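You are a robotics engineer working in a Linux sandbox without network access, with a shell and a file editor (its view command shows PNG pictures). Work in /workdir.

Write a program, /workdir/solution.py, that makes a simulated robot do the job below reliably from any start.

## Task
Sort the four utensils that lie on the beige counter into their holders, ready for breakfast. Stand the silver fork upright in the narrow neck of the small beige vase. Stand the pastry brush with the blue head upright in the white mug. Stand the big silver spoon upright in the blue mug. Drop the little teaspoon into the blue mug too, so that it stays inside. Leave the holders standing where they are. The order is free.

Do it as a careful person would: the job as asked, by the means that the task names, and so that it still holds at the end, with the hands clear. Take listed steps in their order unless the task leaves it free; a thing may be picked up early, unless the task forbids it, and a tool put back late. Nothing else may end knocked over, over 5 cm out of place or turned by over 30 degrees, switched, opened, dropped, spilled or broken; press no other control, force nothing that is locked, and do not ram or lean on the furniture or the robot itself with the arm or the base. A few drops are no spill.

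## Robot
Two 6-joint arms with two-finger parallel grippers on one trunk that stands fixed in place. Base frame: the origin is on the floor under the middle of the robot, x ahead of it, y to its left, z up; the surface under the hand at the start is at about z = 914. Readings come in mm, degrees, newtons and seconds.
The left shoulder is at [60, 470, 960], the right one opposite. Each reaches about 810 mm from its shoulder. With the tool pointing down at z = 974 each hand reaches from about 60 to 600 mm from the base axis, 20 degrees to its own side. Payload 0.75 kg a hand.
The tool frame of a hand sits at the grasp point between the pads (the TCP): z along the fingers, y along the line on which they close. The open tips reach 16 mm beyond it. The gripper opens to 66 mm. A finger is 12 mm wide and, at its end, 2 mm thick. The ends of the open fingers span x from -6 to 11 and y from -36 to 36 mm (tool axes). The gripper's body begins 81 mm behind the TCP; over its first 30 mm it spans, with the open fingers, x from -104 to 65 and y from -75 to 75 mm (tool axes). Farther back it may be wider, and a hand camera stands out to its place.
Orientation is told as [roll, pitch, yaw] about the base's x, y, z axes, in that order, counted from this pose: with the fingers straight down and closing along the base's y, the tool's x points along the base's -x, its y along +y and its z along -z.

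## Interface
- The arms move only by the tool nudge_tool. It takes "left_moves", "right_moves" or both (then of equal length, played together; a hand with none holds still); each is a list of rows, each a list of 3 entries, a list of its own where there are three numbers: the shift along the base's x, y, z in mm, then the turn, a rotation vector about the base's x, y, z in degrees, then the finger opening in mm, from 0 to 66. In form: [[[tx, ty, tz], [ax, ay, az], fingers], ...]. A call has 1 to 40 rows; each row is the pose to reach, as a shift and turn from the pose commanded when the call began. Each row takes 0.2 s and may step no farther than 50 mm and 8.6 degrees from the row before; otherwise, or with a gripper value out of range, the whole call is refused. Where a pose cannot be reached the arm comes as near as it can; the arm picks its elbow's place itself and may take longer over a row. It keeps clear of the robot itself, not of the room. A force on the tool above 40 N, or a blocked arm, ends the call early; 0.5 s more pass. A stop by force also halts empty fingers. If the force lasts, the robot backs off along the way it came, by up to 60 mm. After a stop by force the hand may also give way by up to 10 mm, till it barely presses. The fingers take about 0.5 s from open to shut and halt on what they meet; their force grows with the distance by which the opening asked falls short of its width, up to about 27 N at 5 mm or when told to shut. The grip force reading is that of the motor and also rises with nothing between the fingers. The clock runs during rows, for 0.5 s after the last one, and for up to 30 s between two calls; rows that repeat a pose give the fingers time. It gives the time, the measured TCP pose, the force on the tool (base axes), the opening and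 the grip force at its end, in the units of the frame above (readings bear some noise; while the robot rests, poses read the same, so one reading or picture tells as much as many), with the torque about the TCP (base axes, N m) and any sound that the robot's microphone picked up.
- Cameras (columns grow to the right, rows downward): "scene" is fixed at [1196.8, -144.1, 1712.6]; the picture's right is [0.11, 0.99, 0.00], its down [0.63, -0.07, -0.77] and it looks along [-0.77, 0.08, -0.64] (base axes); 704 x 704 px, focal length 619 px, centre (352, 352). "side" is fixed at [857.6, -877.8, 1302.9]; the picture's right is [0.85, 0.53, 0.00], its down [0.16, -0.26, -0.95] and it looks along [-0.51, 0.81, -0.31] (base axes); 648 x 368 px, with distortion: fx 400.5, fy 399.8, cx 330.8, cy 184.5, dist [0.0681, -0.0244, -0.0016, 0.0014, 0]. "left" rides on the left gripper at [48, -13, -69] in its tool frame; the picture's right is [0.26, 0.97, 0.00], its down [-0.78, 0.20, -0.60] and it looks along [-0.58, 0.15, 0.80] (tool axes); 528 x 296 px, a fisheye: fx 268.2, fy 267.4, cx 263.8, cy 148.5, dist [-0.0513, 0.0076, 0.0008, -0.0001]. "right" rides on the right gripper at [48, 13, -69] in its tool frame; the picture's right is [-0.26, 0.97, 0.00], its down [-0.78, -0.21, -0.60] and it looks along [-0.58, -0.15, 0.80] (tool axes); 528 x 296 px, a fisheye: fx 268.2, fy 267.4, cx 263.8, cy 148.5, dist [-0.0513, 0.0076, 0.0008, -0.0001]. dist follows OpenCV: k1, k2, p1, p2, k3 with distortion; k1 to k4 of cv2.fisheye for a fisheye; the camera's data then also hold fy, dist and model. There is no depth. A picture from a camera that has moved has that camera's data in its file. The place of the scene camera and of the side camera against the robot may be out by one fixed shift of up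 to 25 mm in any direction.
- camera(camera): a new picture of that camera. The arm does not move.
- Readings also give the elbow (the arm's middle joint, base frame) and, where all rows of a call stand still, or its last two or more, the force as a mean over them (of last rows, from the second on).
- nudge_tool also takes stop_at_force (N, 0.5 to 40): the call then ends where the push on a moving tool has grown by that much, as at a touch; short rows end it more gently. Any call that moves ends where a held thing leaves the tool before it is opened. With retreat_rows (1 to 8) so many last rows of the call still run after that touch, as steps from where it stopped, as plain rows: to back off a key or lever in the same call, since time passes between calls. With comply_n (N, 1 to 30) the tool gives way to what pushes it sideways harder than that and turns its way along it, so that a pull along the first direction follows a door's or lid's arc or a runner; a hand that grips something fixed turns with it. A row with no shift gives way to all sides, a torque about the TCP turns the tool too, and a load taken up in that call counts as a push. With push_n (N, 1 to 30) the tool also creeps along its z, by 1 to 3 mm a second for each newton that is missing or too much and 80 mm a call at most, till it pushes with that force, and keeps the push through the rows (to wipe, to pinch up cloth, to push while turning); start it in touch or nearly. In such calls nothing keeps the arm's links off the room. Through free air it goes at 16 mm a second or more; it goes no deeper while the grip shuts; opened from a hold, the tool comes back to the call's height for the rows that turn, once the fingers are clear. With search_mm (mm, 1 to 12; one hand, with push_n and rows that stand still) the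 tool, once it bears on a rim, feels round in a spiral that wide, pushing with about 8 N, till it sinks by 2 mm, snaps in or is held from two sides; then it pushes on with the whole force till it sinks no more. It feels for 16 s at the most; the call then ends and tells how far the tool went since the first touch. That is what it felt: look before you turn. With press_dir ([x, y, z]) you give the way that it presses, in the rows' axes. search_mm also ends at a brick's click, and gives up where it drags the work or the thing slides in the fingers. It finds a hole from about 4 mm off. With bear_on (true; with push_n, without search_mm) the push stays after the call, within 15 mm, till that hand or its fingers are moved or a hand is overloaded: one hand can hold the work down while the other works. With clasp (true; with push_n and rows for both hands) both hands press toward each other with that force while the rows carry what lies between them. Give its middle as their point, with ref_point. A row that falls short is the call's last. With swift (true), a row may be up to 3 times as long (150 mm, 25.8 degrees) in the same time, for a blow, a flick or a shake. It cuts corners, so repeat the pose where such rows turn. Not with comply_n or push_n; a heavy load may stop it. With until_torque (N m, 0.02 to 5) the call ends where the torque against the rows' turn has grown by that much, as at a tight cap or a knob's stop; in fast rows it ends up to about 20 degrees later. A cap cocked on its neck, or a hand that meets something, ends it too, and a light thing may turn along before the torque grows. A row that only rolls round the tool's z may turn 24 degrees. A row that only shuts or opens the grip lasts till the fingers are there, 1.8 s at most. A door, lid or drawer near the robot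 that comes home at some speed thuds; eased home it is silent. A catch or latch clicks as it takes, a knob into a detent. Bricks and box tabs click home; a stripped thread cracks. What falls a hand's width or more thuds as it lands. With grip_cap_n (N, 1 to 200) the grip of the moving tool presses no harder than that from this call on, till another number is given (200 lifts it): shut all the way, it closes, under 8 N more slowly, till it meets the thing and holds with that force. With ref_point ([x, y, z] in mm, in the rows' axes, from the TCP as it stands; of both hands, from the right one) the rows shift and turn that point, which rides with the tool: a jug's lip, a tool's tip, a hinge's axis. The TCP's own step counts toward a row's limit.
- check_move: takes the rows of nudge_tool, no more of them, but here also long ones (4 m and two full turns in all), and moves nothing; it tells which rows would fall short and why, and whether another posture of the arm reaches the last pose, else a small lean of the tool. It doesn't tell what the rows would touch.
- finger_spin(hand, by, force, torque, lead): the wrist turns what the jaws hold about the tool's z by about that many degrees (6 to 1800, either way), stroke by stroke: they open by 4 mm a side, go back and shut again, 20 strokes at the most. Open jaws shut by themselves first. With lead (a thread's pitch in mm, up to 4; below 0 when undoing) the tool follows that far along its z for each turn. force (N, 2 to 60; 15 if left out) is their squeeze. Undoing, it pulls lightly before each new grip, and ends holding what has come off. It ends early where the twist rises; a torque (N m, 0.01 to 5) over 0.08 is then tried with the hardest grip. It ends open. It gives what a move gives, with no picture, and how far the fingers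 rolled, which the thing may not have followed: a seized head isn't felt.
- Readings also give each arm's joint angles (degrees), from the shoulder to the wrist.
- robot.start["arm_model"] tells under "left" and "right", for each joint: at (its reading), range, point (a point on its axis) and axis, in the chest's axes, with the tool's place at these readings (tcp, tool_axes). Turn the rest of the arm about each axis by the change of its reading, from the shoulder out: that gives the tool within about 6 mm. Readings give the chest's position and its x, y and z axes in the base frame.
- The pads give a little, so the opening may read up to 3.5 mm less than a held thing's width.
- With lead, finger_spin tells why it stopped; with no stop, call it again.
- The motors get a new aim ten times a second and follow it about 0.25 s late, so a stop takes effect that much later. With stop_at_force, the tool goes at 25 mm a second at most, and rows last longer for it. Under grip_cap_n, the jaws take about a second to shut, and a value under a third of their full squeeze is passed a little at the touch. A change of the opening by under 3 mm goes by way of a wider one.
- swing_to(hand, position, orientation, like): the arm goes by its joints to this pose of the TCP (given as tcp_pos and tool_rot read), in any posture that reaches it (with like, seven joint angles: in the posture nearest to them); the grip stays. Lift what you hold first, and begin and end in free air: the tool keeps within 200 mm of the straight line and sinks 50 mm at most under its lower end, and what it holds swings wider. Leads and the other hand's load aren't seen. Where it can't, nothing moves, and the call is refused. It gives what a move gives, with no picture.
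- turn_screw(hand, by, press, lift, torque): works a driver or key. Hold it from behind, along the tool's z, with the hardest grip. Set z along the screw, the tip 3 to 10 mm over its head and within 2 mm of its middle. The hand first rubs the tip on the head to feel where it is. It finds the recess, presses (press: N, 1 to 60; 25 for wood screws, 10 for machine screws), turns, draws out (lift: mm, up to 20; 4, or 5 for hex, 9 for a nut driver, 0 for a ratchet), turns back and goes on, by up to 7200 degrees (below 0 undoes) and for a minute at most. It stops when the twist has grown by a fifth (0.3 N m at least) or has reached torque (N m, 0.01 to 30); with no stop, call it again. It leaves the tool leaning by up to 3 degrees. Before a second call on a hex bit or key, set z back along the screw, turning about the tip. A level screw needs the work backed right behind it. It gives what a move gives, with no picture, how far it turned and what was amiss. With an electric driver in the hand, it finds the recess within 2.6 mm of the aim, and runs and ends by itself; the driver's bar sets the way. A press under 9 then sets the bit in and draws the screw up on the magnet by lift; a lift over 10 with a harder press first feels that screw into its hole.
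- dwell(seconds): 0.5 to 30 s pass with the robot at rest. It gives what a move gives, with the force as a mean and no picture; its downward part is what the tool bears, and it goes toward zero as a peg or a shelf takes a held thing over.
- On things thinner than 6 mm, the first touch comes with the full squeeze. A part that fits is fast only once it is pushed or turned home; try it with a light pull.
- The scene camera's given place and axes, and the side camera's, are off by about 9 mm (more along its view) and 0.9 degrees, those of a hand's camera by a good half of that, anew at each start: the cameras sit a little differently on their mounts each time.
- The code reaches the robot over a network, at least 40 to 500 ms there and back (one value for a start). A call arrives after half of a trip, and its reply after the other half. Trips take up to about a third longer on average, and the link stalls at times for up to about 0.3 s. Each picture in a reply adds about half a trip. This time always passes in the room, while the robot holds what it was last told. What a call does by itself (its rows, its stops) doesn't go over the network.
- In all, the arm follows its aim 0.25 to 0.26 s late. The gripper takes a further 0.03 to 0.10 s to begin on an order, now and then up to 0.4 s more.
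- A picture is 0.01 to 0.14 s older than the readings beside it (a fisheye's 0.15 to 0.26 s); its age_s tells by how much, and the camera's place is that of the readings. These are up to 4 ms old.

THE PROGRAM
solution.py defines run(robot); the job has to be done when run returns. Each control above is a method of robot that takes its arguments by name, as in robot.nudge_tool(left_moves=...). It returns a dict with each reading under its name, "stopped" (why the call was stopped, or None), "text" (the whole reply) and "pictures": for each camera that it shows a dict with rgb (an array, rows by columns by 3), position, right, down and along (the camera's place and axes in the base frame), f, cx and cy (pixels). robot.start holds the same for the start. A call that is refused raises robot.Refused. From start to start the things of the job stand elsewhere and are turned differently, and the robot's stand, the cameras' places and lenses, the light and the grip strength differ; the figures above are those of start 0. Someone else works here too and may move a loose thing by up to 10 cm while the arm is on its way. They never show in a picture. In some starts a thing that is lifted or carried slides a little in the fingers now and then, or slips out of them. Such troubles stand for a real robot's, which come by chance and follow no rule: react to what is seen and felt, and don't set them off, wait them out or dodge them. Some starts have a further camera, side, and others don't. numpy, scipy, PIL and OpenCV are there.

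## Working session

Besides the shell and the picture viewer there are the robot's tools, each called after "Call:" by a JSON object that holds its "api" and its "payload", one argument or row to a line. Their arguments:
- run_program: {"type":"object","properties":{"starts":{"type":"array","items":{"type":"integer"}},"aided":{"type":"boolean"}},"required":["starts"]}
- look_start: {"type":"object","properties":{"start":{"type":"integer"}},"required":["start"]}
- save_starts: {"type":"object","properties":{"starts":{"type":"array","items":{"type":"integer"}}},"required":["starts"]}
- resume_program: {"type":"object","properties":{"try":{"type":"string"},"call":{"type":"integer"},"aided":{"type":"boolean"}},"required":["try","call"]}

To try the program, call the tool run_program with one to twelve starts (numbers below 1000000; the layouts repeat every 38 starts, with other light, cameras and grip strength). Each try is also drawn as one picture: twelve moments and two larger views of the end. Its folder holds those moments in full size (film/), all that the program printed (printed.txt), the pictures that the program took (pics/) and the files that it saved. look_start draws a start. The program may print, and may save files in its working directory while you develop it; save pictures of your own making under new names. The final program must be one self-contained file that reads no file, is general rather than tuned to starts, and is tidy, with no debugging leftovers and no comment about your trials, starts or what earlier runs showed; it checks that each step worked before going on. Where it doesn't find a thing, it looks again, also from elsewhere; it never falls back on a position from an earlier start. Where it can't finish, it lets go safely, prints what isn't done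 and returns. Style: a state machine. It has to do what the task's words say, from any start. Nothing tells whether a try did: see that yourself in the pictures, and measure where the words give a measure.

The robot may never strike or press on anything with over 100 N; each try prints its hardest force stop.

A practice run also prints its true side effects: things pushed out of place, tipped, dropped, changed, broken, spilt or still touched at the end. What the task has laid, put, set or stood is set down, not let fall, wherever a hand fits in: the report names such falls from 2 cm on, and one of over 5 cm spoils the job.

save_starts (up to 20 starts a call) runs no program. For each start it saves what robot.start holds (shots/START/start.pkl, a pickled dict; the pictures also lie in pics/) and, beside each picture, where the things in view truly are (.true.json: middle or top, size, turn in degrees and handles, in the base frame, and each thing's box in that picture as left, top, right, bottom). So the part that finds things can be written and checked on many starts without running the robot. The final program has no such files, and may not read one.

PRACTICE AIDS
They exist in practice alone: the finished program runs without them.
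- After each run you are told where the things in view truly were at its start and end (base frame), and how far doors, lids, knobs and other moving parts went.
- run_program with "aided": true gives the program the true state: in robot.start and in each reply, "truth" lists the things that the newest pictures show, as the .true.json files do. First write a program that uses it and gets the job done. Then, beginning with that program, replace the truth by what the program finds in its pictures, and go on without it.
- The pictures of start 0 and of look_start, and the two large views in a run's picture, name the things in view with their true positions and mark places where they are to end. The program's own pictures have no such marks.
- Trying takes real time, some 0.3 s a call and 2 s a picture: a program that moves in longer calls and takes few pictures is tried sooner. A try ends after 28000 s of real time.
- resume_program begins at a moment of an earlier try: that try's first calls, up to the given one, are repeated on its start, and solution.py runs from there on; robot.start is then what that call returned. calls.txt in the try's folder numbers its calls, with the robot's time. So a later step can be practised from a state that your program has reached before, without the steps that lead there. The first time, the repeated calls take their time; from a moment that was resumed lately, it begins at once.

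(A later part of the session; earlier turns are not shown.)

```bash
cd /workdir && cat src/f_body.py src/e_plan.py
```

```text
# -------------------------------------------------------------------- motion

# Each joint sags by its load and sticks by its friction: (per metre of lever, fixed), in degrees.
SAG = np.array([[0.0, 1.2, 0.0, 4.0, 2.5, 0.0], [0.0, 0.0, 0.35, 0.0, 0.0, 0.0]])
FRICTION = np.array([[0.0, 0.5, 0.0, 1.8, 0.0, 0.0], [0.15, 0.47, 0.4, 0.1, 0.2, 0.17]])
MOST_TRIM = 1.3
SHOULDER_STIFFNESS = 1.9e5  # N mm per radian


def lag(hand, q, sense):
    """How far the soft joints rest from their command, after a move in the given sense."""
    elbow, wrist, forearm = arm_joints(hand, q)
    hand_lever = 110 * forward(hand, q).R[..., 2]
    weight = np.cross(hand_lever, -UP)
    levers = np.zeros(q.shape)
    levers[..., 1] = ((elbow + 2 * wrist + hand_lever - 3 * SHOULDER[hand]) * heading(q[..., 0])).sum(-1)
    levers[..., 3] = (weight * forearm[..., 0]).sum(-1)
    levers[..., 4] = (weight * (forearm @ about(0, q[..., 3]))[..., 1]).sum(-1)
    levers /= 1000
    return SAG[0] * levers + SAG[1] - sense * (FRICTION[0] * abs(levers) + FRICTION[1])


def row_sizes(poses, step, angle):
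    """The steps between poses, in units of the longest that is allowed."""
    turned = norm(turn_vector(poses.R[1:] @ np.swapaxes(poses.R[:-1], -1, -2)))
    return np.maximum(norm(np.diff(poses.p, axis=0)) / step, turned / angle)


class Arm:
    """One arm's command, and what is known of how its joints follow it."""

    def __init__(self, hand, reading):
        self.hand, self.opening, self.full_squeeze = hand, WIDE, np.inf
        self.reset(reading)

    def reset(self, reading):
        self.q = inverse(self.hand, read_pose(reading, self.hand))
        self.sense, self.trim, self.glides = np.zeros(6), np.zeros(6), 0
        self.command = forward(self.hand, self.q - lag(self.hand, self.q, 0.0))

    def rows(self, aims, step):
        """Commands that take the joints through the aims, slowly at the ends of each leg."""
        here, rows = self.q, [inverse(self.hand, self.command)]
        for aim in aims:
            need = max(20 * row_sizes(forward(self.hand, np.linspace(here, aim, 21)), step, 7.0).max(),
                       abs(aim - here).max() / 9)
            count = int(need) + (3 if need > 1 else 1)
            speed = np.minimum(np.minimum(np.arange(count), np.arange(count)[::-1]) + 1, 3)
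            q = here + (np.cumsum(speed) / speed.sum())[:, None] * (aim - here)
            self.sense = np.where(abs(aim - here) > 0.15, np.sign(aim - here), self.sense)
            rows.extend(q - lag(self.hand, q, self.sense) - self.trim)
            here = aim
        counts = row_sizes(forward(self.hand, np.array(rows)), 42.0, 7.8).astype(int) + 1
        return np.concatenate([np.linspace(a, b, count + 1)[1:] for a, b, count in zip(rows, rows[1:], counts)])

    def surprise(self):
        return self.q - inverse(self.hand, self.command) - lag(self.hand, self.q, self.sense)

    def learn_trim(self):
        self.trim = np.where(self.sense != 0, np.clip(self.surprise(), -MOST_TRIM, MOST_TRIM), self.trim)

    def learn_command(self):
        """The command is known only by reckoning; a long move in free air shows where it really is."""
        self.glides += 1
        self.command = forward(self.hand, inverse(self.hand, self.command) + max(0.8 / self.glides, 0.15) * self.surprise())
        self.learn_trim()


class Body:
    """The robot's arms and cameras, with all poses corrected by the calibration."""

    def __init__(self, robot):
        self.robot, self.reading = robot, robot.start
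        self.calibration = Calibration(robot.start)
        self.arms = {hand: Arm(hand, robot.start) for hand in HANDS}

    def joints(self, hand):
        return self.arms[hand].q + self.calibration.offsets(hand)

    def tool(self, hand):
        return forward(hand, self.joints(hand))

    def width(self, hand):
        return self.reading[f"{hand}_grip_width"]

    def squeeze(self, hand):
        return self.reading[f"{hand}_grip_force"]

    def holds(self, hand):
        """A thing that lies flat between the pads shows only in the grip's force."""
        arm = self.arms[hand]
        return arm.opening == 0 and (self.width(hand) > 0.8 or self.squeeze(hand) > 0.86 * arm.full_squeeze)

    def balls(self, hand):
        return robot_balls(hand, self.joints(hand), hand_balls(self.width(hand)))

    def view(self, camera, picture):
        view = View(camera, picture)
        view.robot = np.concatenate([self.balls(hand) for hand in HANDS if hand != camera])
        if camera in HANDS:
            view.joints = inverse(camera, view.stated @ self.calibration.mount[camera].inverse())
        view.pose = self.calibration.camera_pose(view)
        return view

    def look(self, *cameras):
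        return [self.view(camera, self.robot.camera(camera=camera)["pictures"][camera]) for camera in cameras]

    def learn(self, views):
        """Improve the calibration by these views, and bring their poses up to date."""
        for view in views:
            if view.name in HANDS:
                self.calibration.learn(view)
        for view in views:
            view.pose = self.calibration.camera_pose(view)

    def play(self, rows):
        """Send each arm through its rows of commanded joint angles, and let it come to rest."""
        arms = [self.arms[hand] for hand in rows]
        count, done = max(map(len, rows.values())) + 2, 0
        poses = {hand: forward(hand, q[np.minimum(np.arange(count), len(q) - 1)]) for hand, q in rows.items()}
        while done < count:
            turns = {arm.hand: turn_vector(poses[arm.hand].R[done:done + 40] @ arm.command.R.T) for arm in arms}
            length = min(int(np.argmax(np.r_[norm(turned) > 165, True])) for turned in turns.values())
            moves = {f"{arm.hand}_moves": [[(p - arm.command.p).tolist(), turned.tolist(), arm.opening] for p, turned
                                           in zip(poses[arm.hand].p[done:], turns[arm.hand][:length])] for arm in arms}
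            try:
                self.reading = self.robot.nudge_tool(**moves)
            except self.robot.Refused as refusal:
                raise Halted(f"refused: {refusal}")
            done += length
            for hand, arm in self.arms.items():
                arm.q = inverse(hand, read_pose(self.reading, hand))
                arm.command = poses[hand][done - 1] if hand in rows else arm.command
            if self.reading["stopped"] or any(norm(forward(arm.hand, arm.q).p - arm.command.p) > 80 for arm in arms):
                for arm in arms:
                    arm.reset(self.reading)
                    if "left the tool" in str(self.reading["stopped"]):
                        arm.full_squeeze = np.inf
                raise Halted(self.reading["stopped"] or "the arm fell short")

    def glide(self, ways):
        """Move through free air, each hand by way of its list of joint angles."""
        far = [hand for hand, way in ways.items() if abs(way[-1] - self.joints(hand)).max() > 20]
        for hand in far:
            self.arms[hand].trim = np.zeros(6)
        self.play({hand: self.arms[hand].rows(way - self.calibration.offsets(hand), 34.0) for hand, way in ways.items()})
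        for hand in far:
            self.arms[hand].learn_command()

    def nudge(self, hand, pose):
        """A short, slow move that may end in touch with something."""
        q = inverse(hand, pose)
        if (np.maximum(LOWEST - q, q - HIGHEST) > 9).any() or norm(forward(hand, q).p - pose.p) > 1:
            raise Halted("a pose is out of reach")
        self.play({hand: self.arms[hand].rows([q - self.calibration.offsets(hand)], 12.0)})

    def reach(self, hand, pose, tolerance, tries):
        """A short move in free air, repeated till the tool is within the tolerance (a degree counts as a mm)."""
        for _ in range(tries):
            tool = self.tool(hand)
            if norm(tool.p - pose.p) + norm(turn_vector(tool.R @ pose.R.T)) < tolerance:
                break
            self.nudge(hand, pose)
            self.arms[hand].learn_trim()

    def touch_down(self, hand, pose, press=0.0):
        """Come down on a pose by the shoulder alone, while friction keeps the other joints on aim; press in newtons."""
        arm, lever = self.arms[hand], norm((pose.p - SHOULDER[hand])[:2])
        per_mm = np.array([0.0, -np.degrees(1 / lever), 0.0, 0.0, 0.0, 0.0])
        self.reach(hand, forward(hand, inverse(hand, pose) + 14 * per_mm), 2.5, 3)
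        for height in (5.0, -2.0 - press * lever ** 2 / SHOULDER_STIFFNESS):
            arm.sense = np.zeros(6)
            self.play({hand: arm.rows([arm.q + (pose.p[2] + height - self.tool(hand).p[2]) * per_mm], 12.0)})
            if height > 0:
                arm.learn_trim()

    def relax(self, hand):
        """Stop pressing on anything."""
        arm = self.arms[hand]
        arm.sense = np.zeros(6)
        self.play({hand: arm.rows([arm.q], 12.0)})

    def grip(self, hand, opening):
        arm = self.arms[hand]
        arm.opening = opening
        self.play({hand: np.tile(inverse(hand, arm.command), (2, 1))})
        if self.width(hand) > 0.8:
            arm.full_squeeze = np.inf if opening else self.squeeze(hand)


# ------------------------------------------------------------------ planning

LOWEST = np.array([-100.0, -60.0, 26.0, -166.0, 17.0, -166.0])
HIGHEST = np.array([100.0, 66.0, 150.0, 166.0, 118.0, 166.0])
HOME = np.array([0.0, -19.0, 91.0, 0.0, 108.0, 0.0])
WIDE, AJAR = 66.0, 46.0
NEVER = 1e6
CHANCES = np.random.default_rng(0)


class Halted(Exception):
    """A move could not be made, or ended early."""


@dataclass
class Table:
    """What is known of the things on the counter."""
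    edge: float = 0.0
    holders: dict = field(default_factory=dict)
    handles: dict = field(default_factory=dict)
    lying: dict = field(default_factory=dict)
    standing: dict = field(default_factory=dict)

    def solids(self, *but):
        """Convex pieces that make up the holders and what stands in them."""
        solids = [place + np.r_[HOLDERS[name].body, HOLDERS[name].rim[0]]
                  for name, place in self.holders.items() if name not in but]
        for name, pose in self.standing.items():
            skin = UTENSILS[name].skin
            solids += [pose.apply(skin[abs(skin[:, 0] - middle) < 32])
                       for middle in np.arange(80, UTENSILS[name].length + 15, 45) if name not in but]
        return solids

    def has_room(self, name, place):
        """Whether a holder could stand there, beside the others."""
        return all(norm(place - self.holders[other]) > HOLDERS[name].radius + HOLDERS[other].radius - 8
                   for other in self.holders if other != name)

    def obstacles(self, but=None, robot=()):
        posts = [(0.0, 0.0, 40.0, 2000.0)] + [(*place[:2], radius, COUNTER + top) for name, place in self.holders.items()
                                              for radius, top in HOLDERS[name].posts]
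        balls = [placed(Pose(self.holders[name], about(2, yaw)), HANDLE) for name, yaw in self.handles.items()]
        balls += [placed(pose, UTENSILS[name].balls)
                  for name, pose in [*self.lying.items(), *self.standing.items()] if name != but]
        return Obstacles(np.array(posts), np.concatenate(balls + list(robot) + [[[0.0, 0.0, 0.0, 0.0]]]))


@dataclass
class Obstacles:
    posts: np.ndarray
    balls: np.ndarray

    def gap(self, balls):
        """The least distance from a set of balls (or a stack of sets) to an obstacle."""
        flat, gaps = balls.reshape(-1, 4), []
        for some in np.array_split(flat, 1 + len(flat) // 5000):
            aside = cdist(some[:, :2], self.posts[:, :2]) - self.posts[:, 2]
            over = some[:, 2:3] - self.posts[:, 3]
            to_posts = np.hypot(np.maximum(aside, 0), np.maximum(over, 0)) + np.minimum(np.maximum(aside, over), 0)
            to_balls = cdist(some[:, :3], self.balls[:, :3]) - self.balls[:, 3]
            gaps.append(np.c_[to_posts, to_balls].min(1) - some[:, 3])
        return np.concatenate(gaps).reshape(balls.shape[:-1]).min(-1)


def headroom(balls):
    return (balls[..., 2] - balls[..., 3]).min(-1) - COUNTER


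def lack(amount, wanted, least):
    """A cost that is 0 down to the wanted amount, 1 at the least and forbidding below it."""
    return np.where(amount < least, NEVER, np.clip((wanted - amount) / (wanted - least), 0, None) ** 2)


def strain(q, leeway=0.0):
    """The cost of postures near the joints' limits, the full stretch or the wrist's singularity."""
    return lack(np.minimum(q - LOWEST, HIGHEST - q).min(-1), 16.0, -leeway)


def posture_cost(hand, pose, on_tool, obstacles, wanted=25.0, least=6.0, leeway=0.0):
    """Joint angles for a stack of tool poses, and what they cost in strain and closeness."""
    q = inverse(hand, pose)
    cost = strain(q, leeway)
    usable = cost < NEVER
    if usable.any():
        balls = np.concatenate([placed(pose[usable], on_tool), arm_balls(hand, q[usable])], -2)
        cost[usable] += 3 * lack(obstacles.gap(balls), wanted, least - leeway)
        cost[usable] += lack(headroom(balls[:, 2 * len(FINGER):]), 20.0, 5.0)
    return q, cost


def slanted(tilt, roll, facing):
    """A tool's axes in a utensil's: pointing at its face, tilted toward its foot, rolled about its length."""
    return about(0, roll) @ about(1, tilt) @ about(2, facing) @ TOOL_DOWN


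def pick_poses(name, lying, options):
    """Tool poses with the fingertips on the counter, shut on the utensil."""
    shape, (station, tilt, roll, facing) = UTENSILS[name], options
    R = about(2, bearing(lying.R[:, 0])) @ slanted(tilt, roll, facing)
    spine = lying.apply(shape.spine(station))
    x, y, z = np.moveaxis(R[..., 2, :], -1, 0)
    height = 16.3 * -z + np.maximum(6.2 * x, -10.3 * x) + (shape.half_width(station) + 2) * abs(y)
    return Pose(spine + R[..., 2] * ((COUNTER + height - spine[..., 2]) / z)[..., None], R)


def above(hand, pose, height):
    """The pose raised from the counter and, higher up, drawn a little toward the shoulder."""
    return pose.shifted(height * UP + 0.25 * max(0.0, height - 30) * unit((SHOULDER[hand] - pose.p) * [1, 1, 0]))


def pick_costs(hand, name, lying, options, obstacles, leeway=0.0):
    poses, (station, tilt, roll, _) = pick_poses(name, lying, options), options
    cost = np.max([posture_cost(hand, above(hand, poses, height), hand_balls(AJAR), obstacles, 22.0, 4.0, leeway)[1]
                   for height in (0.0, 30.0, 80.0)], axis=0)
    raised_finger = 2 * UTENSILS[name].half_width(station) * sind(roll)
    return poses, cost + (roll / 12) ** 2 + (raised_finger / 3.5) ** 2 + (tilt / 50) ** 4


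def descending(name, place, stances, rise):
    """Poses of the utensil on its way into the holder, where it comes nearer to the wall as it goes down."""
    bore = HOLDERS[UTENSILS[name].holder].bore
    return leaning(name, place, stances, 1.5 + min(rise / (2.4 * bore), 1.0) * (3.5 + bore / 4), rise)


def stand_poses(name, place, held, stances, rise=0.0):
    """Tool poses that stand the utensil as it is held, and how much higher than asked the rim keeps the fingers."""
    holder, tool = HOLDERS[UTENSILS[name].holder], descending(name, place, stances, rise) @ held.inverse().spread()
    drop = np.maximum(COUNTER + holder.height + 21 - tool.p[..., 2], 0)
    return tool.shifted(drop[..., None] * UP), drop


def hover_rise(name):
    holder = HOLDERS[UTENSILS[name].holder]
    return holder.height - holder.floor + 22.0


def withdrawn(pose, distance):
    return pose.shifted(-distance * pose.R[..., 2])


def backed_off(pose, distance):
    return pose.shifted(distance * (0.2 * UP - unit(pose.R[..., 2] * [1, 1, 0.6])))


def all_stances(name):
    return np.array([(azimuth, *stance) for azimuth in range(0, 360, 10) for stance in UTENSILS[name].stances], float).T


def stand_costs(hand, name, table, held, stances, leeway=0.0):
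    """What each stance costs, for one way of holding the utensil or for a stack of them."""
    place, obstacles, top = table.holders[UTENSILS[name].holder], table.obstacles(name), hover_rise(name)
    poses, drop = stand_poses(name, place, held, stances)
    flat = Pose(poses.p.reshape(-1, 3), poses.R.reshape(-1, 3, 3))
    stages = (flat, flat.shifted(top / 2 * UP), flat.shifted(top * UP), backed_off(flat, 50.0))
    cost = np.max([posture_cost(hand, stage, hand_balls(AJAR), obstacles, 22.0, 5.0, leeway)[1] for stage in stages], 0)
    own = np.concatenate([placed(descending(name, place, stances, rise), UTENSILS[name].balls) for rise in (0, 30, 60)], 1)
    crowding = np.clip(1 - Obstacles(obstacles.posts[:1], obstacles.balls).gap(own) / 14, 0, 2) ** 2
    falling = lack(-drop, 0.0, (-40.0 if name == "teaspoon" else -13.0) - leeway)
    return cost.reshape(drop.shape) + stances[3] + crowding + falling


def least_stand_costs(hand, name, table, held):
    return stand_costs(hand, name, table, held, all_stances(name)).min(-1)


def neck_grips(name):
    """Ways to take a utensil in the air by its neck, as poses of the utensil in the tool's axes."""
    tilt, roll, facing = choices((0, 10, 20, 30, 40), (0, 180), (0, 180))
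    shape = UTENSILS[name]
    return Pose(np.tile(shape.spine(shape.neck), (len(tilt), 1)), slanted(tilt, roll, facing)).inverse()


def passing_costs(giver, name, table, held):
    """What it costs the other hand to take the utensil by each of the neck grips, and to stand it."""
    grips, balls, palm = neck_grips(name), hand_balls(AJAR), 2 * len(FINGER)
    taking = placed(held.spread() @ grips.inverse(), balls)[..., None, :, :]
    gaps = norm(balls[:, None, :3] - taking[..., :3]) - balls[:, None, 3] - taking[..., 3]
    closeness = lack(gaps.min((-1, -2)), 35.0, 12.0) + lack(gaps[..., palm:, palm:].min((-1, -2)), 130.0, 50.0)
    return least_stand_costs(OTHER[giver], name, table, grips) + 2 * closeness


@dataclass
class Pick:
    cost: float
    hand: str
    option: np.ndarray


def plan_pick(name, lying, table, detours=True, whim=0.0):
    """The best way to pick: so that the hand can stand the utensil, else hand it over, else lay it elsewhere.

    With some whim, it is one of the nearly best ways.
    """
    neck, length, obstacles = UTENSILS[name].neck, UTENSILS[name].length, table.obstacles(name)
    tilts, rolls = (0, -10, 10, -20, 20, -30, 30, -40, 40), (0, -7, 7, -13, 13, -20, 20)
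    routes = [((neck - 12, neck - 6, neck), tilts, rolls, lambda hand, held: least_stand_costs(hand, name, table, held)),
              ((neck - 58, neck - 50), tilts, rolls, lambda hand, held: 4 + passing_costs(hand, name, table, held).min(-1)),
              (np.linspace(15, length - 15, 10), (*tilts, -52, 52), (*rolls, -30, 30), lambda hand, held: 12.0)]
    best = Pick(NEVER, "", np.zeros(4))
    for *ranges, onward in routes if detours else routes[:1]:
        options = choices(*ranges, (0, 180))
        for hand in HANDS:
            poses, cost = pick_costs(hand, name, lying, options, obstacles)
            cost += abs(neck - options[0]) / 60 + CHANCES.uniform(0, whim, len(cost))
            few = np.argsort(cost)[:min(80, (cost < best.cost).sum())]
            if len(few):
                total = cost[few] + onward(hand, poses[few].inverse() @ lying)
                if total.min() < best.cost:
                    best = Pick(total.min(), hand, options[:, few[total.argmin()]])
        if best.cost < 4:
            break
    return best


def plan_set_down(hand, name, held, table):
    """A tool pose that lays the utensil on a free spot, if possible one from which it can be stood; and how it lies."""
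    shape, obstacles, count = UTENSILS[name], table.obstacles(name), 4000
    places = CHANCES.uniform([table.edge + 110, -550, -180], [720, 550, 180], (count, 3))
    level = frame(-np.cross(np.cross(held.R[:, 0], UP), held.R[:, 0]), held.R[:, 0]).T
    postures = np.concatenate([about(1, [-40, -20, 0, 0, 0, 20, 40]) @ level, TOOL_DOWN[None]])
    R = about(2, places[:, 2]) @ CHANCES.choice(postures, count)
    places[:, 2] = bearing(R @ held.R[:, 0])
    lying = lying_at(shape, nearest_rest(shape, level @ held.R))(places)
    middle = held.point(shape.spine(shape.length / 2))
    tool = Pose(on_counter(places[:, :2]) - R @ middle, R)
    lowest = np.minimum(headroom(placed(tool, hand_balls(10.0))), (tool @ held).apply(shape.skin)[..., 2].min(1) - COUNTER)
    tool = tool.shifted((1 - lowest[:, None]) * UP)
    cost = lack(obstacles.gap(placed(lying, shape.balls)), 70.0, 20.0) + (lowest / 15) ** 2
    cost += np.max([posture_cost(hand, above(hand, tool, height), hand_balls(AJAR), obstacles)[1] for height in (0, 80)], 0)
    few = [k for k in np.argsort(cost)[:12] if cost[k] < NEVER]
    if not few:
        raise Halted("there is no free spot")
    best = min(few, key=lambda k: cost[k] + min(8.0, plan_pick(name, lying[k], table, False).cost))
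    return tool[best], lying[best]


def plan_handover(giver, name, held, table, now):
    """Where the giver presents the utensil, and how the other hand is to hold it."""
    taker, obstacles, count = OTHER[giver], table.obstacles(name), 60000
    grips, onward = neck_grips(name), passing_costs(giver, name, table, held)
    if onward.min() >= NEVER:
        return None
    which = CHANCES.choice(np.flatnonzero(onward < NEVER), count)
    giving = Pose(CHANCES.uniform([table.edge + 90, -200, 1080], [620, 200, 1250], (count, 3)),
                  Rotation.random(count, random_state=CHANCES).as_matrix())
    taking = giving @ held @ grips[which].inverse()
    cost = onward[which] + strain(inverse(giver, giving)) + strain(inverse(taker, taking))
    cost += (giving.p[:, 2] - 1080) / 300 + lack(giving.p[:, 0] - table.edge, 200.0, 60.0)
    cost += abs(inverse(giver, giving) - now).sum(1) / 600
    few = np.argsort(cost)[:600]
    giving, taking, cost = giving[few], taking[few], cost[few]
    carried = np.concatenate([hand_balls(AJAR), placed(held, UTENSILS[name].balls)])
    for back in (0.0, 70.0):
        cost += posture_cost(giver, withdrawn(giving, back), carried, obstacles, 70.0, 35.0)[1]
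        cost += posture_cost(taker, withdrawn(taking, back), hand_balls(AJAR), obstacles, 70.0, 35.0)[1]
    best = cost.argmin()
    return (giving[best], grips[which[few[best]]]) if cost[best] < NEVER else None


def plan_look(hand, camera_on_tool, targets, obstacles, dislike):
    """Joint angles from which the hand's camera sees the targets; dislike(direction, distance) rates viewpoints."""
    count, middle = 3000, targets.mean(0)
    azimuth, elevation, distance, roll = CHANCES.uniform([-180, 12, 200, -25], [180, 85, 520, 25], (count, 4)).T
    outward = cosd(elevation)[:, None] * heading(azimuth) + sind(elevation)[:, None] * UP
    axes = frame(-outward, heading(azimuth + 90)) @ about(2, roll + 180 * (np.arange(count) % 2))
    camera = Pose(middle + distance[:, None] * outward, axes)
    tool = camera @ camera_on_tool.inverse()
    cost = dislike(outward, distance) + strain(inverse(hand, tool))
    few = np.argsort(cost)[:300]
    q, closeness = posture_cost(hand, tool[few], hand_balls(WIDE), obstacles, 80.0, 40.0)
    cost = cost[few] + closeness + lack(headroom(placed(tool[few], hand_balls(WIDE))), 90.0, 50.0)
    for target in targets:
        line = target + unit(camera.p[few] - target)[:, None] * np.linspace(50, distance[few], 20).T[..., None]
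        cost += 1.5 * (obstacles.gap(np.concatenate([line, np.zeros_like(line[..., :1])], -1)) < 3)
    return q[cost.argmin()] if cost.min() < NEVER else None


def plan_path(hand, start, goal, on_tool, obstacles, edge):
    """Joint angles to pass through on a clear way, preferably with the hand beyond x = edge; None if there is none."""
    ends = np.array([start, goal])
    tools = forward(hand, ends)
    inward = unit((SHOULDER[hand] - tools.p) * [1, 1, 0])
    nodes = [ends] + [inverse(hand, tools.shifted(up * UP + back * inward))
                      for up in (0, 50, 110, 180) for back in (0, 60, 150) if up or back]
    share = CHANCES.uniform(0, 1, (40, 1))
    nodes = np.concatenate(nodes + [start + share * (goal - start) + CHANCES.normal([0, -15, 0, 0, 0, 0], [12, 15, 20, 20, 20, 20], (40, 6))])
    nodes = nodes[(strain(nodes) < NEVER) | (np.arange(len(nodes)) < 2)]

    def gaps(q):
        balls = robot_balls(hand, q, on_tool)
        return np.minimum(obstacles.gap(balls), headroom(balls))

    def trouble(a, b):
        q = np.linspace(a, b, 8 + int(abs(b - a) @ [0.5, 0.5, 0.4, 0.15, 0.2, 0.1]))
        places, gap = forward(hand, q).p, gaps(q)
        allowed = (at_ends - 2 + 0.3 * cdist(places, tools.p)).min(1)
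        if (gap < np.minimum(allowed - 12, 10)).any():
            return NEVER
        return 25 * np.maximum(np.minimum(allowed, 45) - gap, 0).max() + 2 * np.maximum(edge - places[:, 0], 0).max()

    at_ends, tried = gaps(ends), set()
    lengths = 25 + norm((nodes[:, None] - nodes) * [3, 3, 2, 1, 1, 0.7])
    while True:
        total, before = dijkstra(lengths, indices=0, return_predecessors=True)
        if total[1] >= NEVER:
            return None
        way = [1]
        while way[0]:
            way.insert(0, before[way[0]])
        untried = [leg for leg in zip(way, way[1:]) if leg not in tried]
        if not untried:
            return nodes[way[1:]]
        for a, b in untried:
            lengths[a, b] = lengths[b, a] = lengths[a, b] + trouble(nodes[a], nodes[b])
            tried |= {(a, b), (b, a)}
```

```bash
cd /workdir && cat src/a_geom.py src/b_calib.py src/c_shapes.py
```

```text
import itertools
from collections import Counter, namedtuple
from dataclasses import dataclass, field, replace

import cv2
import numpy as np
from scipy.optimize import least_squares
from scipy.sparse.csgraph import dijkstra
from scipy.spatial.distance import cdist
from scipy.spatial.transform import Rotation

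# Lengths are in mm and angles in degrees, in the robot's base frame.
COUNTER = 914.0
UP = np.array([0.0, 0.0, 1.0])
HANDS = ("left", "right")
OTHER = {"left": "right", "right": "left"}
SIDE = {"left": 1.0, "right": -1.0}


# ------------------------------------------------------------------ geometry

def sind(a):
    return np.sin(np.radians(a))


def cosd(a):
    return np.cos(np.radians(a))


def norm(v):
    return np.linalg.norm(v, axis=-1)


def unit(v):
    v = np.asarray(v, float)
    return v / (norm(v)[..., None] + 1e-12)


def wrap(a):
    return (a + 180.0) % 360.0 - 180.0


def heading(a):
    """Level unit vector(s) at the angle a from the base's x."""
    a = np.asarray(a, float)
    return np.stack([cosd(a), sind(a), np.zeros_like(a)], -1)


def bearing(v):
    return np.degrees(np.arctan2(v[..., 1], v[..., 0]))


def about(axis, a):
    """Rotation matrix (or a stack of them) about the axis 0, 1 or 2."""
    a = np.asarray(a, float)
    i, j = (axis + 1) % 3, (axis + 2) % 3
    m = np.zeros(a.shape + (3, 3))
    m[..., axis, axis] = 1.0
    m[..., i, i] = m[..., j, j] = cosd(a)
    m[..., j, i] = sind(a)
    m[..., i, j] = -sind(a)
    return m


def choices(*options):
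    """All combinations, one row for each kind of option."""
    return np.array(list(itertools.product(*options)), float).T


def turn(vector):
    return Rotation.from_rotvec(vector, degrees=True).as_matrix()


def turn_vector(matrix):
    return Rotation.from_matrix(matrix).as_rotvec(degrees=True)


def frame(z, x_hint):
    """Axes (as columns) with the given z, and x as near to the hint as can be."""
    z = unit(z)
    y = unit(np.cross(z, x_hint))
    return np.stack([np.cross(y, z), y, np.broadcast_to(z, y.shape)], -1)


class Pose:
    """A place p and axes R, or stacks of them."""

    def __init__(self, p, R):
        self.p, self.R = np.asarray(p, float), np.asarray(R, float)

    def __matmul__(self, other):
        return Pose(self.p + (self.R @ other.p[..., None])[..., 0], self.R @ other.R)

    def __getitem__(self, index):
        return Pose(self.p[index], self.R[index])

    def spread(self):
        """With one more stack axis, so that each pose meets all of another stack."""
        return Pose(self.p[..., None, :], self.R[..., None, :, :])

    def inverse(self):
        back = np.swapaxes(self.R, -1, -2)
        return Pose(-(back @ self.p[..., None])[..., 0], back)

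    def apply(self, points):
        return np.asarray(points, float) @ np.swapaxes(self.R, -1, -2) + self.p[..., None, :]

    def point(self, local):
        return self.p + self.R @ np.asarray(local, float)

    def shifted(self, shift):
        return Pose(self.p + shift, self.R)

    def adjusted(self, change):
        """Shifted by change[:3] and turned about its own place by change[3:]."""
        return Pose(self.p + change[:3], turn(change[3:]) @ self.R)


# ---------------------------------------------------------------- kinematics

TOOL_DOWN = np.diag([-1.0, 1.0, -1.0])
TOOL_IN_LINK = np.array([[0.0, 0.0, 1.0], [0.0, 1.0, 0.0], [-1.0, 0.0, 0.0]])
UPPER_ARM = np.array([60.0, 0.0, 300.0])
FOREARM = 300.0
WRIST_TO_TCP = 200.0
SHOULDER = {hand: np.array([60.0, 470.0 * SIDE[hand], 960.0]) for hand in HANDS}


def arm_joints(hand, q):
    """Elbow, wrist and the forearm's axes for joint angles q (waist first)."""
    waist = about(2, q[..., 0])
    elbow = SHOULDER[hand] + waist @ about(1, q[..., 1]) @ UPPER_ARM
    forearm = waist @ about(1, q[..., 1] + q[..., 2] - 90.0)
    return elbow, elbow + FOREARM * forearm[..., 0], forearm


def forward(hand, q):
    _, wrist, forearm = arm_joints(hand, q)
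    R = forearm @ about(0, q[..., 3]) @ about(1, q[..., 4]) @ about(0, q[..., 5]) @ TOOL_IN_LINK
    return Pose(wrist + WRIST_TO_TCP * R[..., 2], R)


def inverse(hand, pose):
    """Joint angles with the wrist bent the positive way; out of reach, the arm is straight."""
    w = pose.p - WRIST_TO_TCP * pose.R[..., 2] - SHOULDER[hand]
    upper, span = norm(UPPER_ARM), norm(w)
    crank = np.degrees(np.arctan2(UPPER_ARM[0], UPPER_ARM[2]))

    def corner(a, b, opposite):
        return np.degrees(np.arccos(np.clip((a * a + b * b - opposite ** 2) / (2 * a * b), -1, 1)))

    waist = bearing(w)
    shoulder = np.degrees(np.arctan2(norm(w[..., :2]), w[..., 2])) - corner(upper, span, FOREARM) - crank
    elbow = 180.0 - corner(upper, FOREARM, span) + crank
    forearm = about(2, waist) @ about(1, shoulder + elbow - 90.0)
    W = np.swapaxes(forearm, -1, -2) @ pose.R @ TOOL_IN_LINK.T
    wrist = np.degrees([np.arctan2(W[..., 1, 0], -W[..., 2, 0]),
                        np.arccos(np.clip(W[..., 0, 0], -1, 1)),
                        np.arctan2(W[..., 0, 1], W[..., 0, 2])])
    return np.stack([waist, shoulder, elbow, *wrist], -1)


def read_pose(reply, hand):
    R = Rotation.from_euler("xyz", reply[f"{hand}_tool_rot"], degrees=True).as_matrix()
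    return Pose(reply[f"{hand}_tcp_pos"], R @ TOOL_DOWN)


# ------------------------------------------------------------------- cameras

class View:
    """One picture with the lens and the pose of its camera."""

    def __init__(self, name, picture):
        self.name = name
        self.rgb = np.ascontiguousarray(picture["rgb"])
        axes = np.column_stack([picture["right"], picture["down"], picture["along"]])
        self.stated = Pose(picture["position"], Rotation.from_matrix(axes).as_matrix())
        self.pose = self.stated
        self.focal = np.array([picture["f"], picture.get("fy", picture["f"])], float)
        self.centre = np.array([picture["cx"], picture["cy"]], float) - 0.5
        self.fisheye = picture["dist"] if picture.get("model") == "fisheye" else None
        self.joints = None
        self.robot = np.zeros((0, 4))
        self.cache = {}

    def stretch(self, angle):
        return np.polyval([*self.fisheye[::-1], 1.0], angle * angle)

    def project(self, points, pose=None):
        pose = pose or self.pose
        v = (np.asarray(points, float) - pose.p) @ pose.R
        if self.fisheye is None:
            flat = v[..., :2] / np.maximum(v[..., 2:], 1e-3)
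        else:
            radius = np.hypot(v[..., 0], v[..., 1]) + 1e-9
            angle = np.arctan2(radius, v[..., 2])
            flat = v[..., :2] * (angle * self.stretch(np.minimum(angle, 1.5)) / radius)[..., None]
        return flat * self.focal + self.centre

    def rays(self, pixels):
        """Unit rays in the camera's own axes."""
        flat = (np.asarray(pixels, float) - self.centre) / self.focal
        if self.fisheye is None:
            return unit(np.concatenate([flat, np.ones_like(flat[..., :1])], -1))
        angle = radius = norm(flat)[..., None] + 1e-9
        for _ in range(8):
            angle = radius / self.stretch(angle)
        return np.concatenate([flat * np.sin(angle) / radius, np.cos(angle)], -1)

    def pixel_size(self, points):
        return norm(points - self.pose.p) / self.focal[0]


def hit_level(pose, rays, height=COUNTER):
    d = rays @ pose.R.T
    return pose.p + d * ((height - pose.p[2]) / np.minimum(d[..., 2:], -1e-3))


def sample(image, pixels, how=cv2.INTER_LINEAR):
    """Image values at pixel places of any shape; zero outside the picture."""
    flat = np.clip(pixels.reshape(-1, 2), -1e4, 1e4).astype(np.float32)
    count = len(flat)
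    flat = np.resize(flat, (-(-count // 512), 512, 2))
    values = cv2.remap(image, flat, None, how)
    return values.reshape((-1,) + image.shape[2:])[:count].reshape(pixels.shape[:-1] + image.shape[2:])


def blur(image, sigma):
    return cv2.GaussianBlur(image, (0, 0), sigma)


def grow(mask, radius):
    disc = cv2.getStructuringElement(cv2.MORPH_ELLIPSE, (2 * radius + 1,) * 2)
    return cv2.dilate(mask.astype(np.uint8), disc) > 0


class Chart:
    """A level grid over the counter, on which pictures are laid out as if seen from above."""

    def __init__(self, step, low=(220.0, -780.0), high=(940.0, 780.0)):
        self.step, self.low = step, np.array(low, float)
        axes = [np.arange(a, b, step) for a, b in zip(low, high)]
        self.xy = np.stack(np.meshgrid(*axes, indexing="ij"), -1)
        self.shape = self.xy.shape[:2]

    def points(self, height=COUNTER):
        return np.concatenate([self.xy, np.full(self.shape + (1,), height)], -1)

    def at(self, image, xy):
        return sample(image, ((xy[..., :2] - self.low) / self.step)[..., ::-1])


# --------------------------------------------------------------- calibration

SPECKLE_CHART = Chart(1.25)
PATCH = 20
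SCENE_DOUBT = [20.0, 20.0, 20.0, 1.0, 1.0, 1.0]
JOINT_DOUBT = [1.5, 0.5, 0.5, 4.0, 3.0, 4.0]
MOUNT_DOUBT = [5.0, 5.0, 5.0, 0.5, 0.5, 0.5]
Posture = namedtuple("Posture", "name joints")


def speckle(view, pose):
    """The counter's fine grain as the view shows it from above, and where it shows it."""
    rgb = view.rgb.astype(np.float32)
    light = rgb.mean(2)
    plain = (light > 0.55 * np.percentile(light, 80)) & (rgb.min(2) < 250) & (rgb[..., 2] > 0.45 * rgb[..., 0])
    plain = ~grow(~np.pad(plain, 1), 2)[1:-1, 1:-1]
    points = SPECKLE_CHART.points()
    pixels = view.project(points, pose)
    smear = norm(points - pose.p) ** 2 / abs(pose.p[2] - COUNTER) / view.focal[0]
    mask = (sample(plain.astype(np.uint8), pixels, cv2.INTER_NEAREST) * (smear < 3.5)).astype(np.float32)
    grey = sample(np.log(rgb + 8) @ np.float32([0.2, 0.35, 0.45]), pixels, cv2.INTER_CUBIC)

    def smooth(image, sigma):
        return blur(image * mask, sigma) / (blur(mask, sigma) + 1e-4)

    grain = smooth(grey, 0.9) - smooth(grey, 3.0)
    grain /= np.sqrt(smooth(grain * grain, 8.0)) + 1e-3
    return np.clip(grain, -2.5, 2.5) * mask, mask


def match_patches(seen, reference, reach):
    """Where patches of one grain map lie in another: two arrays of counter places."""
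    (grain, mask), (known, known_mask) = seen, reference
    cover = cv2.blur(mask * known_mask, (2 * PATCH, 2 * PATCH))
    pairs = []
    for i, j in itertools.product(*(range(PATCH, n - PATCH, 24) for n in grain.shape)):
        if cover[i, j] < 0.6:
            continue
        top, left = max(0, i - PATCH - reach), max(0, j - PATCH - reach)
        fit = cv2.matchTemplate(known[top:i + PATCH + reach, left:j + PATCH + reach],
                                grain[i - PATCH:i + PATCH, j - PATCH:j + PATCH], cv2.TM_CCORR)
        a, b = np.unravel_index(fit.argmax(), fit.shape)
        if 0 < a < fit.shape[0] - 1 and 0 < b < fit.shape[1] - 1 and fit[a, b] > 0.2 * 4 * PATCH ** 2:
            di, dj = ((lo - hi) / (2 * (lo - 2 * mid + hi) - 1e-6)
                      for lo, mid, hi in (fit[a - 1:a + 2, b], fit[a, b - 1:b + 2]))
            pairs.append([[i, j], [top + PATCH + a + di, left + PATCH + b + dj]])
    pairs = SPECKLE_CHART.low + SPECKLE_CHART.step * np.reshape(pairs, (-1, 2, 2))
    return pairs[:, 0], pairs[:, 1]


def on_counter(xy):
    return np.concatenate([xy, np.full(xy.shape[:-1] + (1,), COUNTER)], -1)


class Calibration:
    """Errors of the joints, of the hand cameras' mounts and of the scene camera's pose.

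    They are fitted so that the counter's grain lies at the same places in all pictures.
    """

    def __init__(self, start):
        self.doubt = np.array(SCENE_DOUBT + 2 * (JOINT_DOUBT + MOUNT_DOUBT))
        self.errors = np.zeros(len(self.doubt))
        self.mount = {hand: read_pose(start, hand).inverse() @ View(hand, start["pictures"][hand]).stated
                      for hand in HANDS}
        self.scene = self.reference = self.reference_pose = None
        self.ties = []

    def arm_errors(self, hand, errors=None):
        """The joints' offsets and the mount's error."""
        return (self.errors if errors is None else errors)[6:].reshape(2, 2, 6)[HANDS.index(hand)]

    def offsets(self, hand):
        return self.arm_errors(hand)[0]

    def camera_on_tool(self, hand, errors=None):
        return self.mount[hand].adjusted(self.arm_errors(hand, errors)[1])

    def camera_pose(self, view, errors=None):
        errors = self.errors if errors is None else errors
        if view.name not in HANDS:
            return view.stated.adjusted(errors[:6])
        q = view.joints + self.arm_errors(view.name, errors)[0]
        return forward(view.name, q) @ self.camera_on_tool(view.name, errors)

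    def set_reference(self, scene):
        self.scene, self.reference_pose = scene, self.camera_pose(scene)
        self.reference = speckle(scene, self.reference_pose)

    def register(self, view, reaches):
        """Pairs of rays, of a hand's view and of the scene camera, that meet on the counter."""
        guess = pose = self.camera_pose(view)
        for reach in reaches:
            here, there = match_patches(speckle(view, pose), self.reference, reach)
            if len(here) < 6:
                return None
            _, agree = cv2.estimateAffine2D(here.astype(np.float32), there.astype(np.float32),
                                            ransacReprojThreshold=3.0, maxIters=5000)
            agree = agree.ravel() > 0
            rays, there = unit(on_counter(here[agree]) - pose.p) @ pose.R, on_counter(there[agree])

            def misfit(change):
                miss = hit_level(guess.adjusted(change), rays) - there
                return np.r_[miss[:, :2].ravel(), change / [30, 30, 30, 5, 5, 5]]

            begin = np.r_[pose.p - guess.p, turn_vector(pose.R @ guess.R.T)]
            pose = guess.adjusted(least_squares(misfit, begin, loss="soft_l1").x)
        good = norm(hit_level(pose, rays) - there) < 1.5
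        if good.sum() < 12:
            return None
        return rays[good], unit(there[good] - self.reference_pose.p) @ self.reference_pose.R

    def learn(self, view):
        """Take a hand camera's picture into the fit; False if it shows too little counter."""
        pairs = self.register(view, (48, 10, 4))
        if pairs is None:
            return False
        keep = np.linspace(0, len(pairs[0]) - 1, min(len(pairs[0]), 30)).astype(int)
        self.ties.append((Posture(view.name, view.joints), pairs[0][keep], pairs[1][keep]))

        def misfit(errors):
            scene = self.camera_pose(self.scene, errors)
            miss = np.concatenate([(hit_level(self.camera_pose(seen, errors), rays) - hit_level(scene, scene_rays))[:, :2]
                                   for seen, rays, scene_rays in self.ties]).ravel() / 1.5
            return np.r_[miss / (1 + (miss / 2) ** 2) ** 0.25, errors / self.doubt]

        self.errors = least_squares(misfit, self.errors, method="lm", x_scale=self.doubt, max_nfev=300).x
        self.set_reference(self.scene)
        return True


# -------------------------------------------------------------------- shapes

def ring(radius, height=0.0, count=24):
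    return radius * heading(np.linspace(0, 360, count + 1)) + height * UP


def pieces(line, step):
    """Cuts a line of points into even pieces: their two ends, as an array (2, n, 3)."""
    run = np.r_[0, np.cumsum(norm(np.diff(line, axis=0)))]
    cuts = np.linspace(0, run[-1], max(2, round(run[-1] / step) + 1))
    points = np.stack([np.interp(cuts, run, line[:, k]) for k in range(3)], -1)
    return np.stack([points[:-1], points[1:]])


class Holder:
    """A round thing that stands on the counter.

    Its rim has the radii `lips`, its profile lists (height, radius), and posts (radius, height) enclose it.
    Inside, it has a floor of some thickness, and `depth` above that floor it is `bore` in radius.
    """

    def __init__(self, height, lips, profile, posts, floor=0.0, depth=0.0, bore=0.0):
        self.height, self.lips, self.posts = height, lips, posts
        self.floor, self.depth, self.bore = floor, depth, bore
        self.profile = np.array(profile, float)
        self.radius = self.profile[:, 1].max()
        self.rim = np.concatenate([pieces(ring(radius, self.height, 48), 7.0) for radius in lips], 1)
        self.body = np.concatenate([ring(radius, height) for height, radius in profile])

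    def outline(self, view, place):
        """Pieces of the rim and of the body's silhouette, about the foot's middle."""
        hull = cv2.convexHull(view.project(place + self.body).astype(np.float32), returnPoints=False).ravel()
        sides = pieces(self.body[np.r_[hull, hull[0]]], 7.0)
        return np.concatenate([self.rim, sides[:, sides[..., 2].max(0) < self.profile[-1, 0] - 1]], 1)


class Utensil:
    """A flat thing with its foot (the end that goes in first) at the origin, its length along x and its face toward z.

    Its sections list (distance from the foot, half width, height when it lies face up, depth of the bowl).
    It is held at the distance `neck`, and can rest on the counter rolled about its length by one of `rests`.
    Its stances in the holder list (lean, roll, cost), see `leaning`.
    """

    def __init__(self, sections, thickness, neck, rests, holder, stances):
        self.sections, self.thickness, self.rests = np.array(sections, float), thickness, np.array(rests, float)
        self.neck, self.holder, self.stances = neck, holder, stances
        s, width, height, belly = self.sections.T
        self.length, edge = s[-1], np.c_[s, width, height]
        self.edge = pieces(np.concatenate([edge, edge[::-1] * [1, -1, 1], edge[:1]]), 6.0)
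        self.belly = np.interp(self.edge[..., 0], s, belly)
        self.skin = np.concatenate([self.edge[0], self.spine(s) - belly[:, None] * UP])
        stations = np.linspace(5, self.length - 8, 14)
        self.balls = np.c_[self.spine(stations), np.clip(self.half_width(stations), 5, 16)]

    def spine(self, s):
        s = np.asarray(s, float)
        return np.stack([s, np.zeros_like(s), np.interp(s, self.sections[:, 0], self.sections[:, 2])], -1)

    def half_width(self, s):
        return np.interp(s, self.sections[:, 0], self.sections[:, 1])

    def outline(self, view, pose):
        """Pieces of the silhouette, in the utensil's own axes."""
        _, aside, up = (view.pose.p - pose.point(self.spine(self.length / 2))) @ pose.R
        s, y, z = np.moveaxis(self.edge, -1, 0)
        lift = -np.sign(y.sum(0) * aside * up)
        wide, deep = abs(y * up) + 1e-6, self.belly * abs(aside) * (lift < 0)
        both = np.hypot(wide, deep)
        return np.stack([s, y * wide / both, z + lift * self.thickness / 2 - self.belly * deep / both], -1)


FORK = np.array([(0, 3, 1.5, 0), (5, 5.3, 1.5, 0), (25, 5.3, 1.8, 0), (60, 4, 6, 0), (95, 2.4, 11.5, 0),
                 (112, 2.7, 12.5, 0), (123, 5.5, 11, 0), (134, 10.5, 7.5, 0), (147, 12.5, 3, 0), (161, 12.5, 3, 0),
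                 (178, 12, 10, 0), (195, 11, 21, 0)])
BRUSH = np.array([(0, 3, 4, 0), (3, 7, 4, 0), (9, 8.2, 4, 0), (60, 7.3, 4.5, 0), (90, 7.7, 4.5, 0), (120, 9.5, 4.5, 0),
                  (147, 13, 5, 0), (147.1, 17, 5.5, 0), (206, 17.5, 5.5, 0)])
SPOON = np.array([(0, 3.3, 14.5, 0), (6, 11, 14.5, 5), (17, 16.5, 14, 10), (32, 19.3, 13.5, 12), (46, 17, 13.5, 10),
                  (55, 12, 14.5, 6), (61, 4.7, 15.5, 1), (68, 2.5, 18, 0), (89, 2.4, 15.5, 0), (129, 4.2, 7, 0),
                  (164, 5, 1.8, 0), (184, 5.5, 1.5, 0), (189, 2.5, 1.5, 0)])
UTENSILS = {
    "fork": Utensil(FORK, 2.5, 106.0, (0, 180, 100, -100), "vase", [(7, 0, 0), (7, 180, 0.5), (7, 90, 2), (7, 270, 2)]),
    "brush": Utensil(BRUSH, 8.0, 124.0, (0, 90), "white mug", [(7, 0, 0), (7, 180, 0), (7, 90, 0.5), (7, 270, 0.5)]),
    "spoon": Utensil(SPOON, 2.5, 130.0, (0, 180), "blue mug", [(14, 0, 0), (9, 180, 10)]),
    "teaspoon": Utensil(0.74 * SPOON, 2.0, 103.0, (0, 180), "blue mug", [(15, 0, 0), (13, 90, 1), (13, 180, 1), (13, 270, 1)]),
}
MUG = Holder(95.0, (34.5, 38.0), [(0, 34), (5, 37.5), (95, 38)], [(39, 95)], 6.0, 89.0, 34.0)
HANDLE = np.array([(46, 0, 80, 9), (62, 0, 75, 9), (70, 0, 58, 9), (66, 0, 40, 9), (50, 0, 24, 9)], float)
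HOLDERS = {
    "timer": Holder(50.0, (30.0,), [(0, 27), (5, 30), (50, 30)], [(32, 63)]),
    "blue mug": MUG,
    "white mug": MUG,
    "vase": Holder(91.0, (17.0, 19.0), [(0, 20), (8, 26.5), (17, 30), (27, 31.3), (42, 28), (58, 22), (70, 16)],
                   [(31, 55), (20, 91)], 4.5, 72.0, 12.5),
}


def leaning(name, place, stance, gap=0.0, rise=0.0):
    """Poses of a utensil that leans in its holder, `gap` from the wall and with its foot `rise` over the floor.

    A stance is (azimuth of the lean, lean, roll); at a roll of 0 the utensil's face is toward the wall.
    """
    shape = UTENSILS[name]
    holder, (azimuth, lean, roll) = HOLDERS[shape.holder], stance[:3]
    foot = shape.spine(0.0)
    R = about(1, lean) @ about(2, roll) @ frame(shape.spine(holder.depth) - foot, UP).T
    out, aside, up = np.moveaxis((shape.skin - foot) @ np.swapaxes(R, -1, -2), -1, 0)
    wall = np.sqrt(np.maximum(holder.bore ** 2 - aside ** 2, 0)) + 2 * np.maximum(up - max(holder.depth - rise, 30), 0)
    shift = (wall - out).min(-1) - shape.thickness / 2 - gap
    R = about(2, azimuth) @ R
    return Pose(place + (holder.floor + rise) * UP + shift[..., None] * heading(azimuth) - R @ foot, R)


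# The robot as balls (x, y, z, radius) in the tool's axes; a finger's y counts from its pad.
FINGER = np.array([(0, 1, 12, 4)] + [(side * x, y, z, radius) for side in (-1, 1) for x, y, z, radius in
                                     [(4, 3, 2, 5), (8, 6, -12, 7), (12, 9, -30, 10), (17, 12, -55, 14)]], float)
PALM = np.array([(x, y, -93, 16) for x in (-9, 9) for y in range(-62, 63, 31)]
                + [(55, 0, -85, 21), (36, 0, -97, 14), (-100, 0, -118, 28), (-78, 0, -130, 28), (-45, 0, -125, 24),
                   (0, 0, -128, 38), (0, 0, -165, 42), (0, 0, -200, 42)], float)
LINK_STEPS = np.linspace(0.0, 0.85, 6)[:, None]


def hand_balls(opening):
    finger = FINGER + [0, opening / 2, 0, 0]
    return np.concatenate([finger, finger * [1, -1, 1, 1], PALM])


def placed(pose, balls):
    centres = pose.apply(balls[:, :3])
    return np.concatenate([centres, np.broadcast_to(balls[:, 3:], centres.shape[:-1] + (1,))], -1)


def arm_balls(hand, q):
    elbow, wrist, _ = arm_joints(hand, q)
    elbow, wrist = elbow[..., None, :], wrist[..., None, :]
    centres = np.concatenate([elbow + LINK_STEPS * (wrist - elbow), elbow + LINK_STEPS[1:] * (SHOULDER[hand] - elbow)], -2)
    return np.concatenate([centres, np.full(centres.shape[:-1] + (1,), 38.0)], -1)


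def robot_balls(hand, q, balls_on_tool):
    return np.concatenate([placed(forward(hand, q), balls_on_tool), arm_balls(hand, q)], -2)
```

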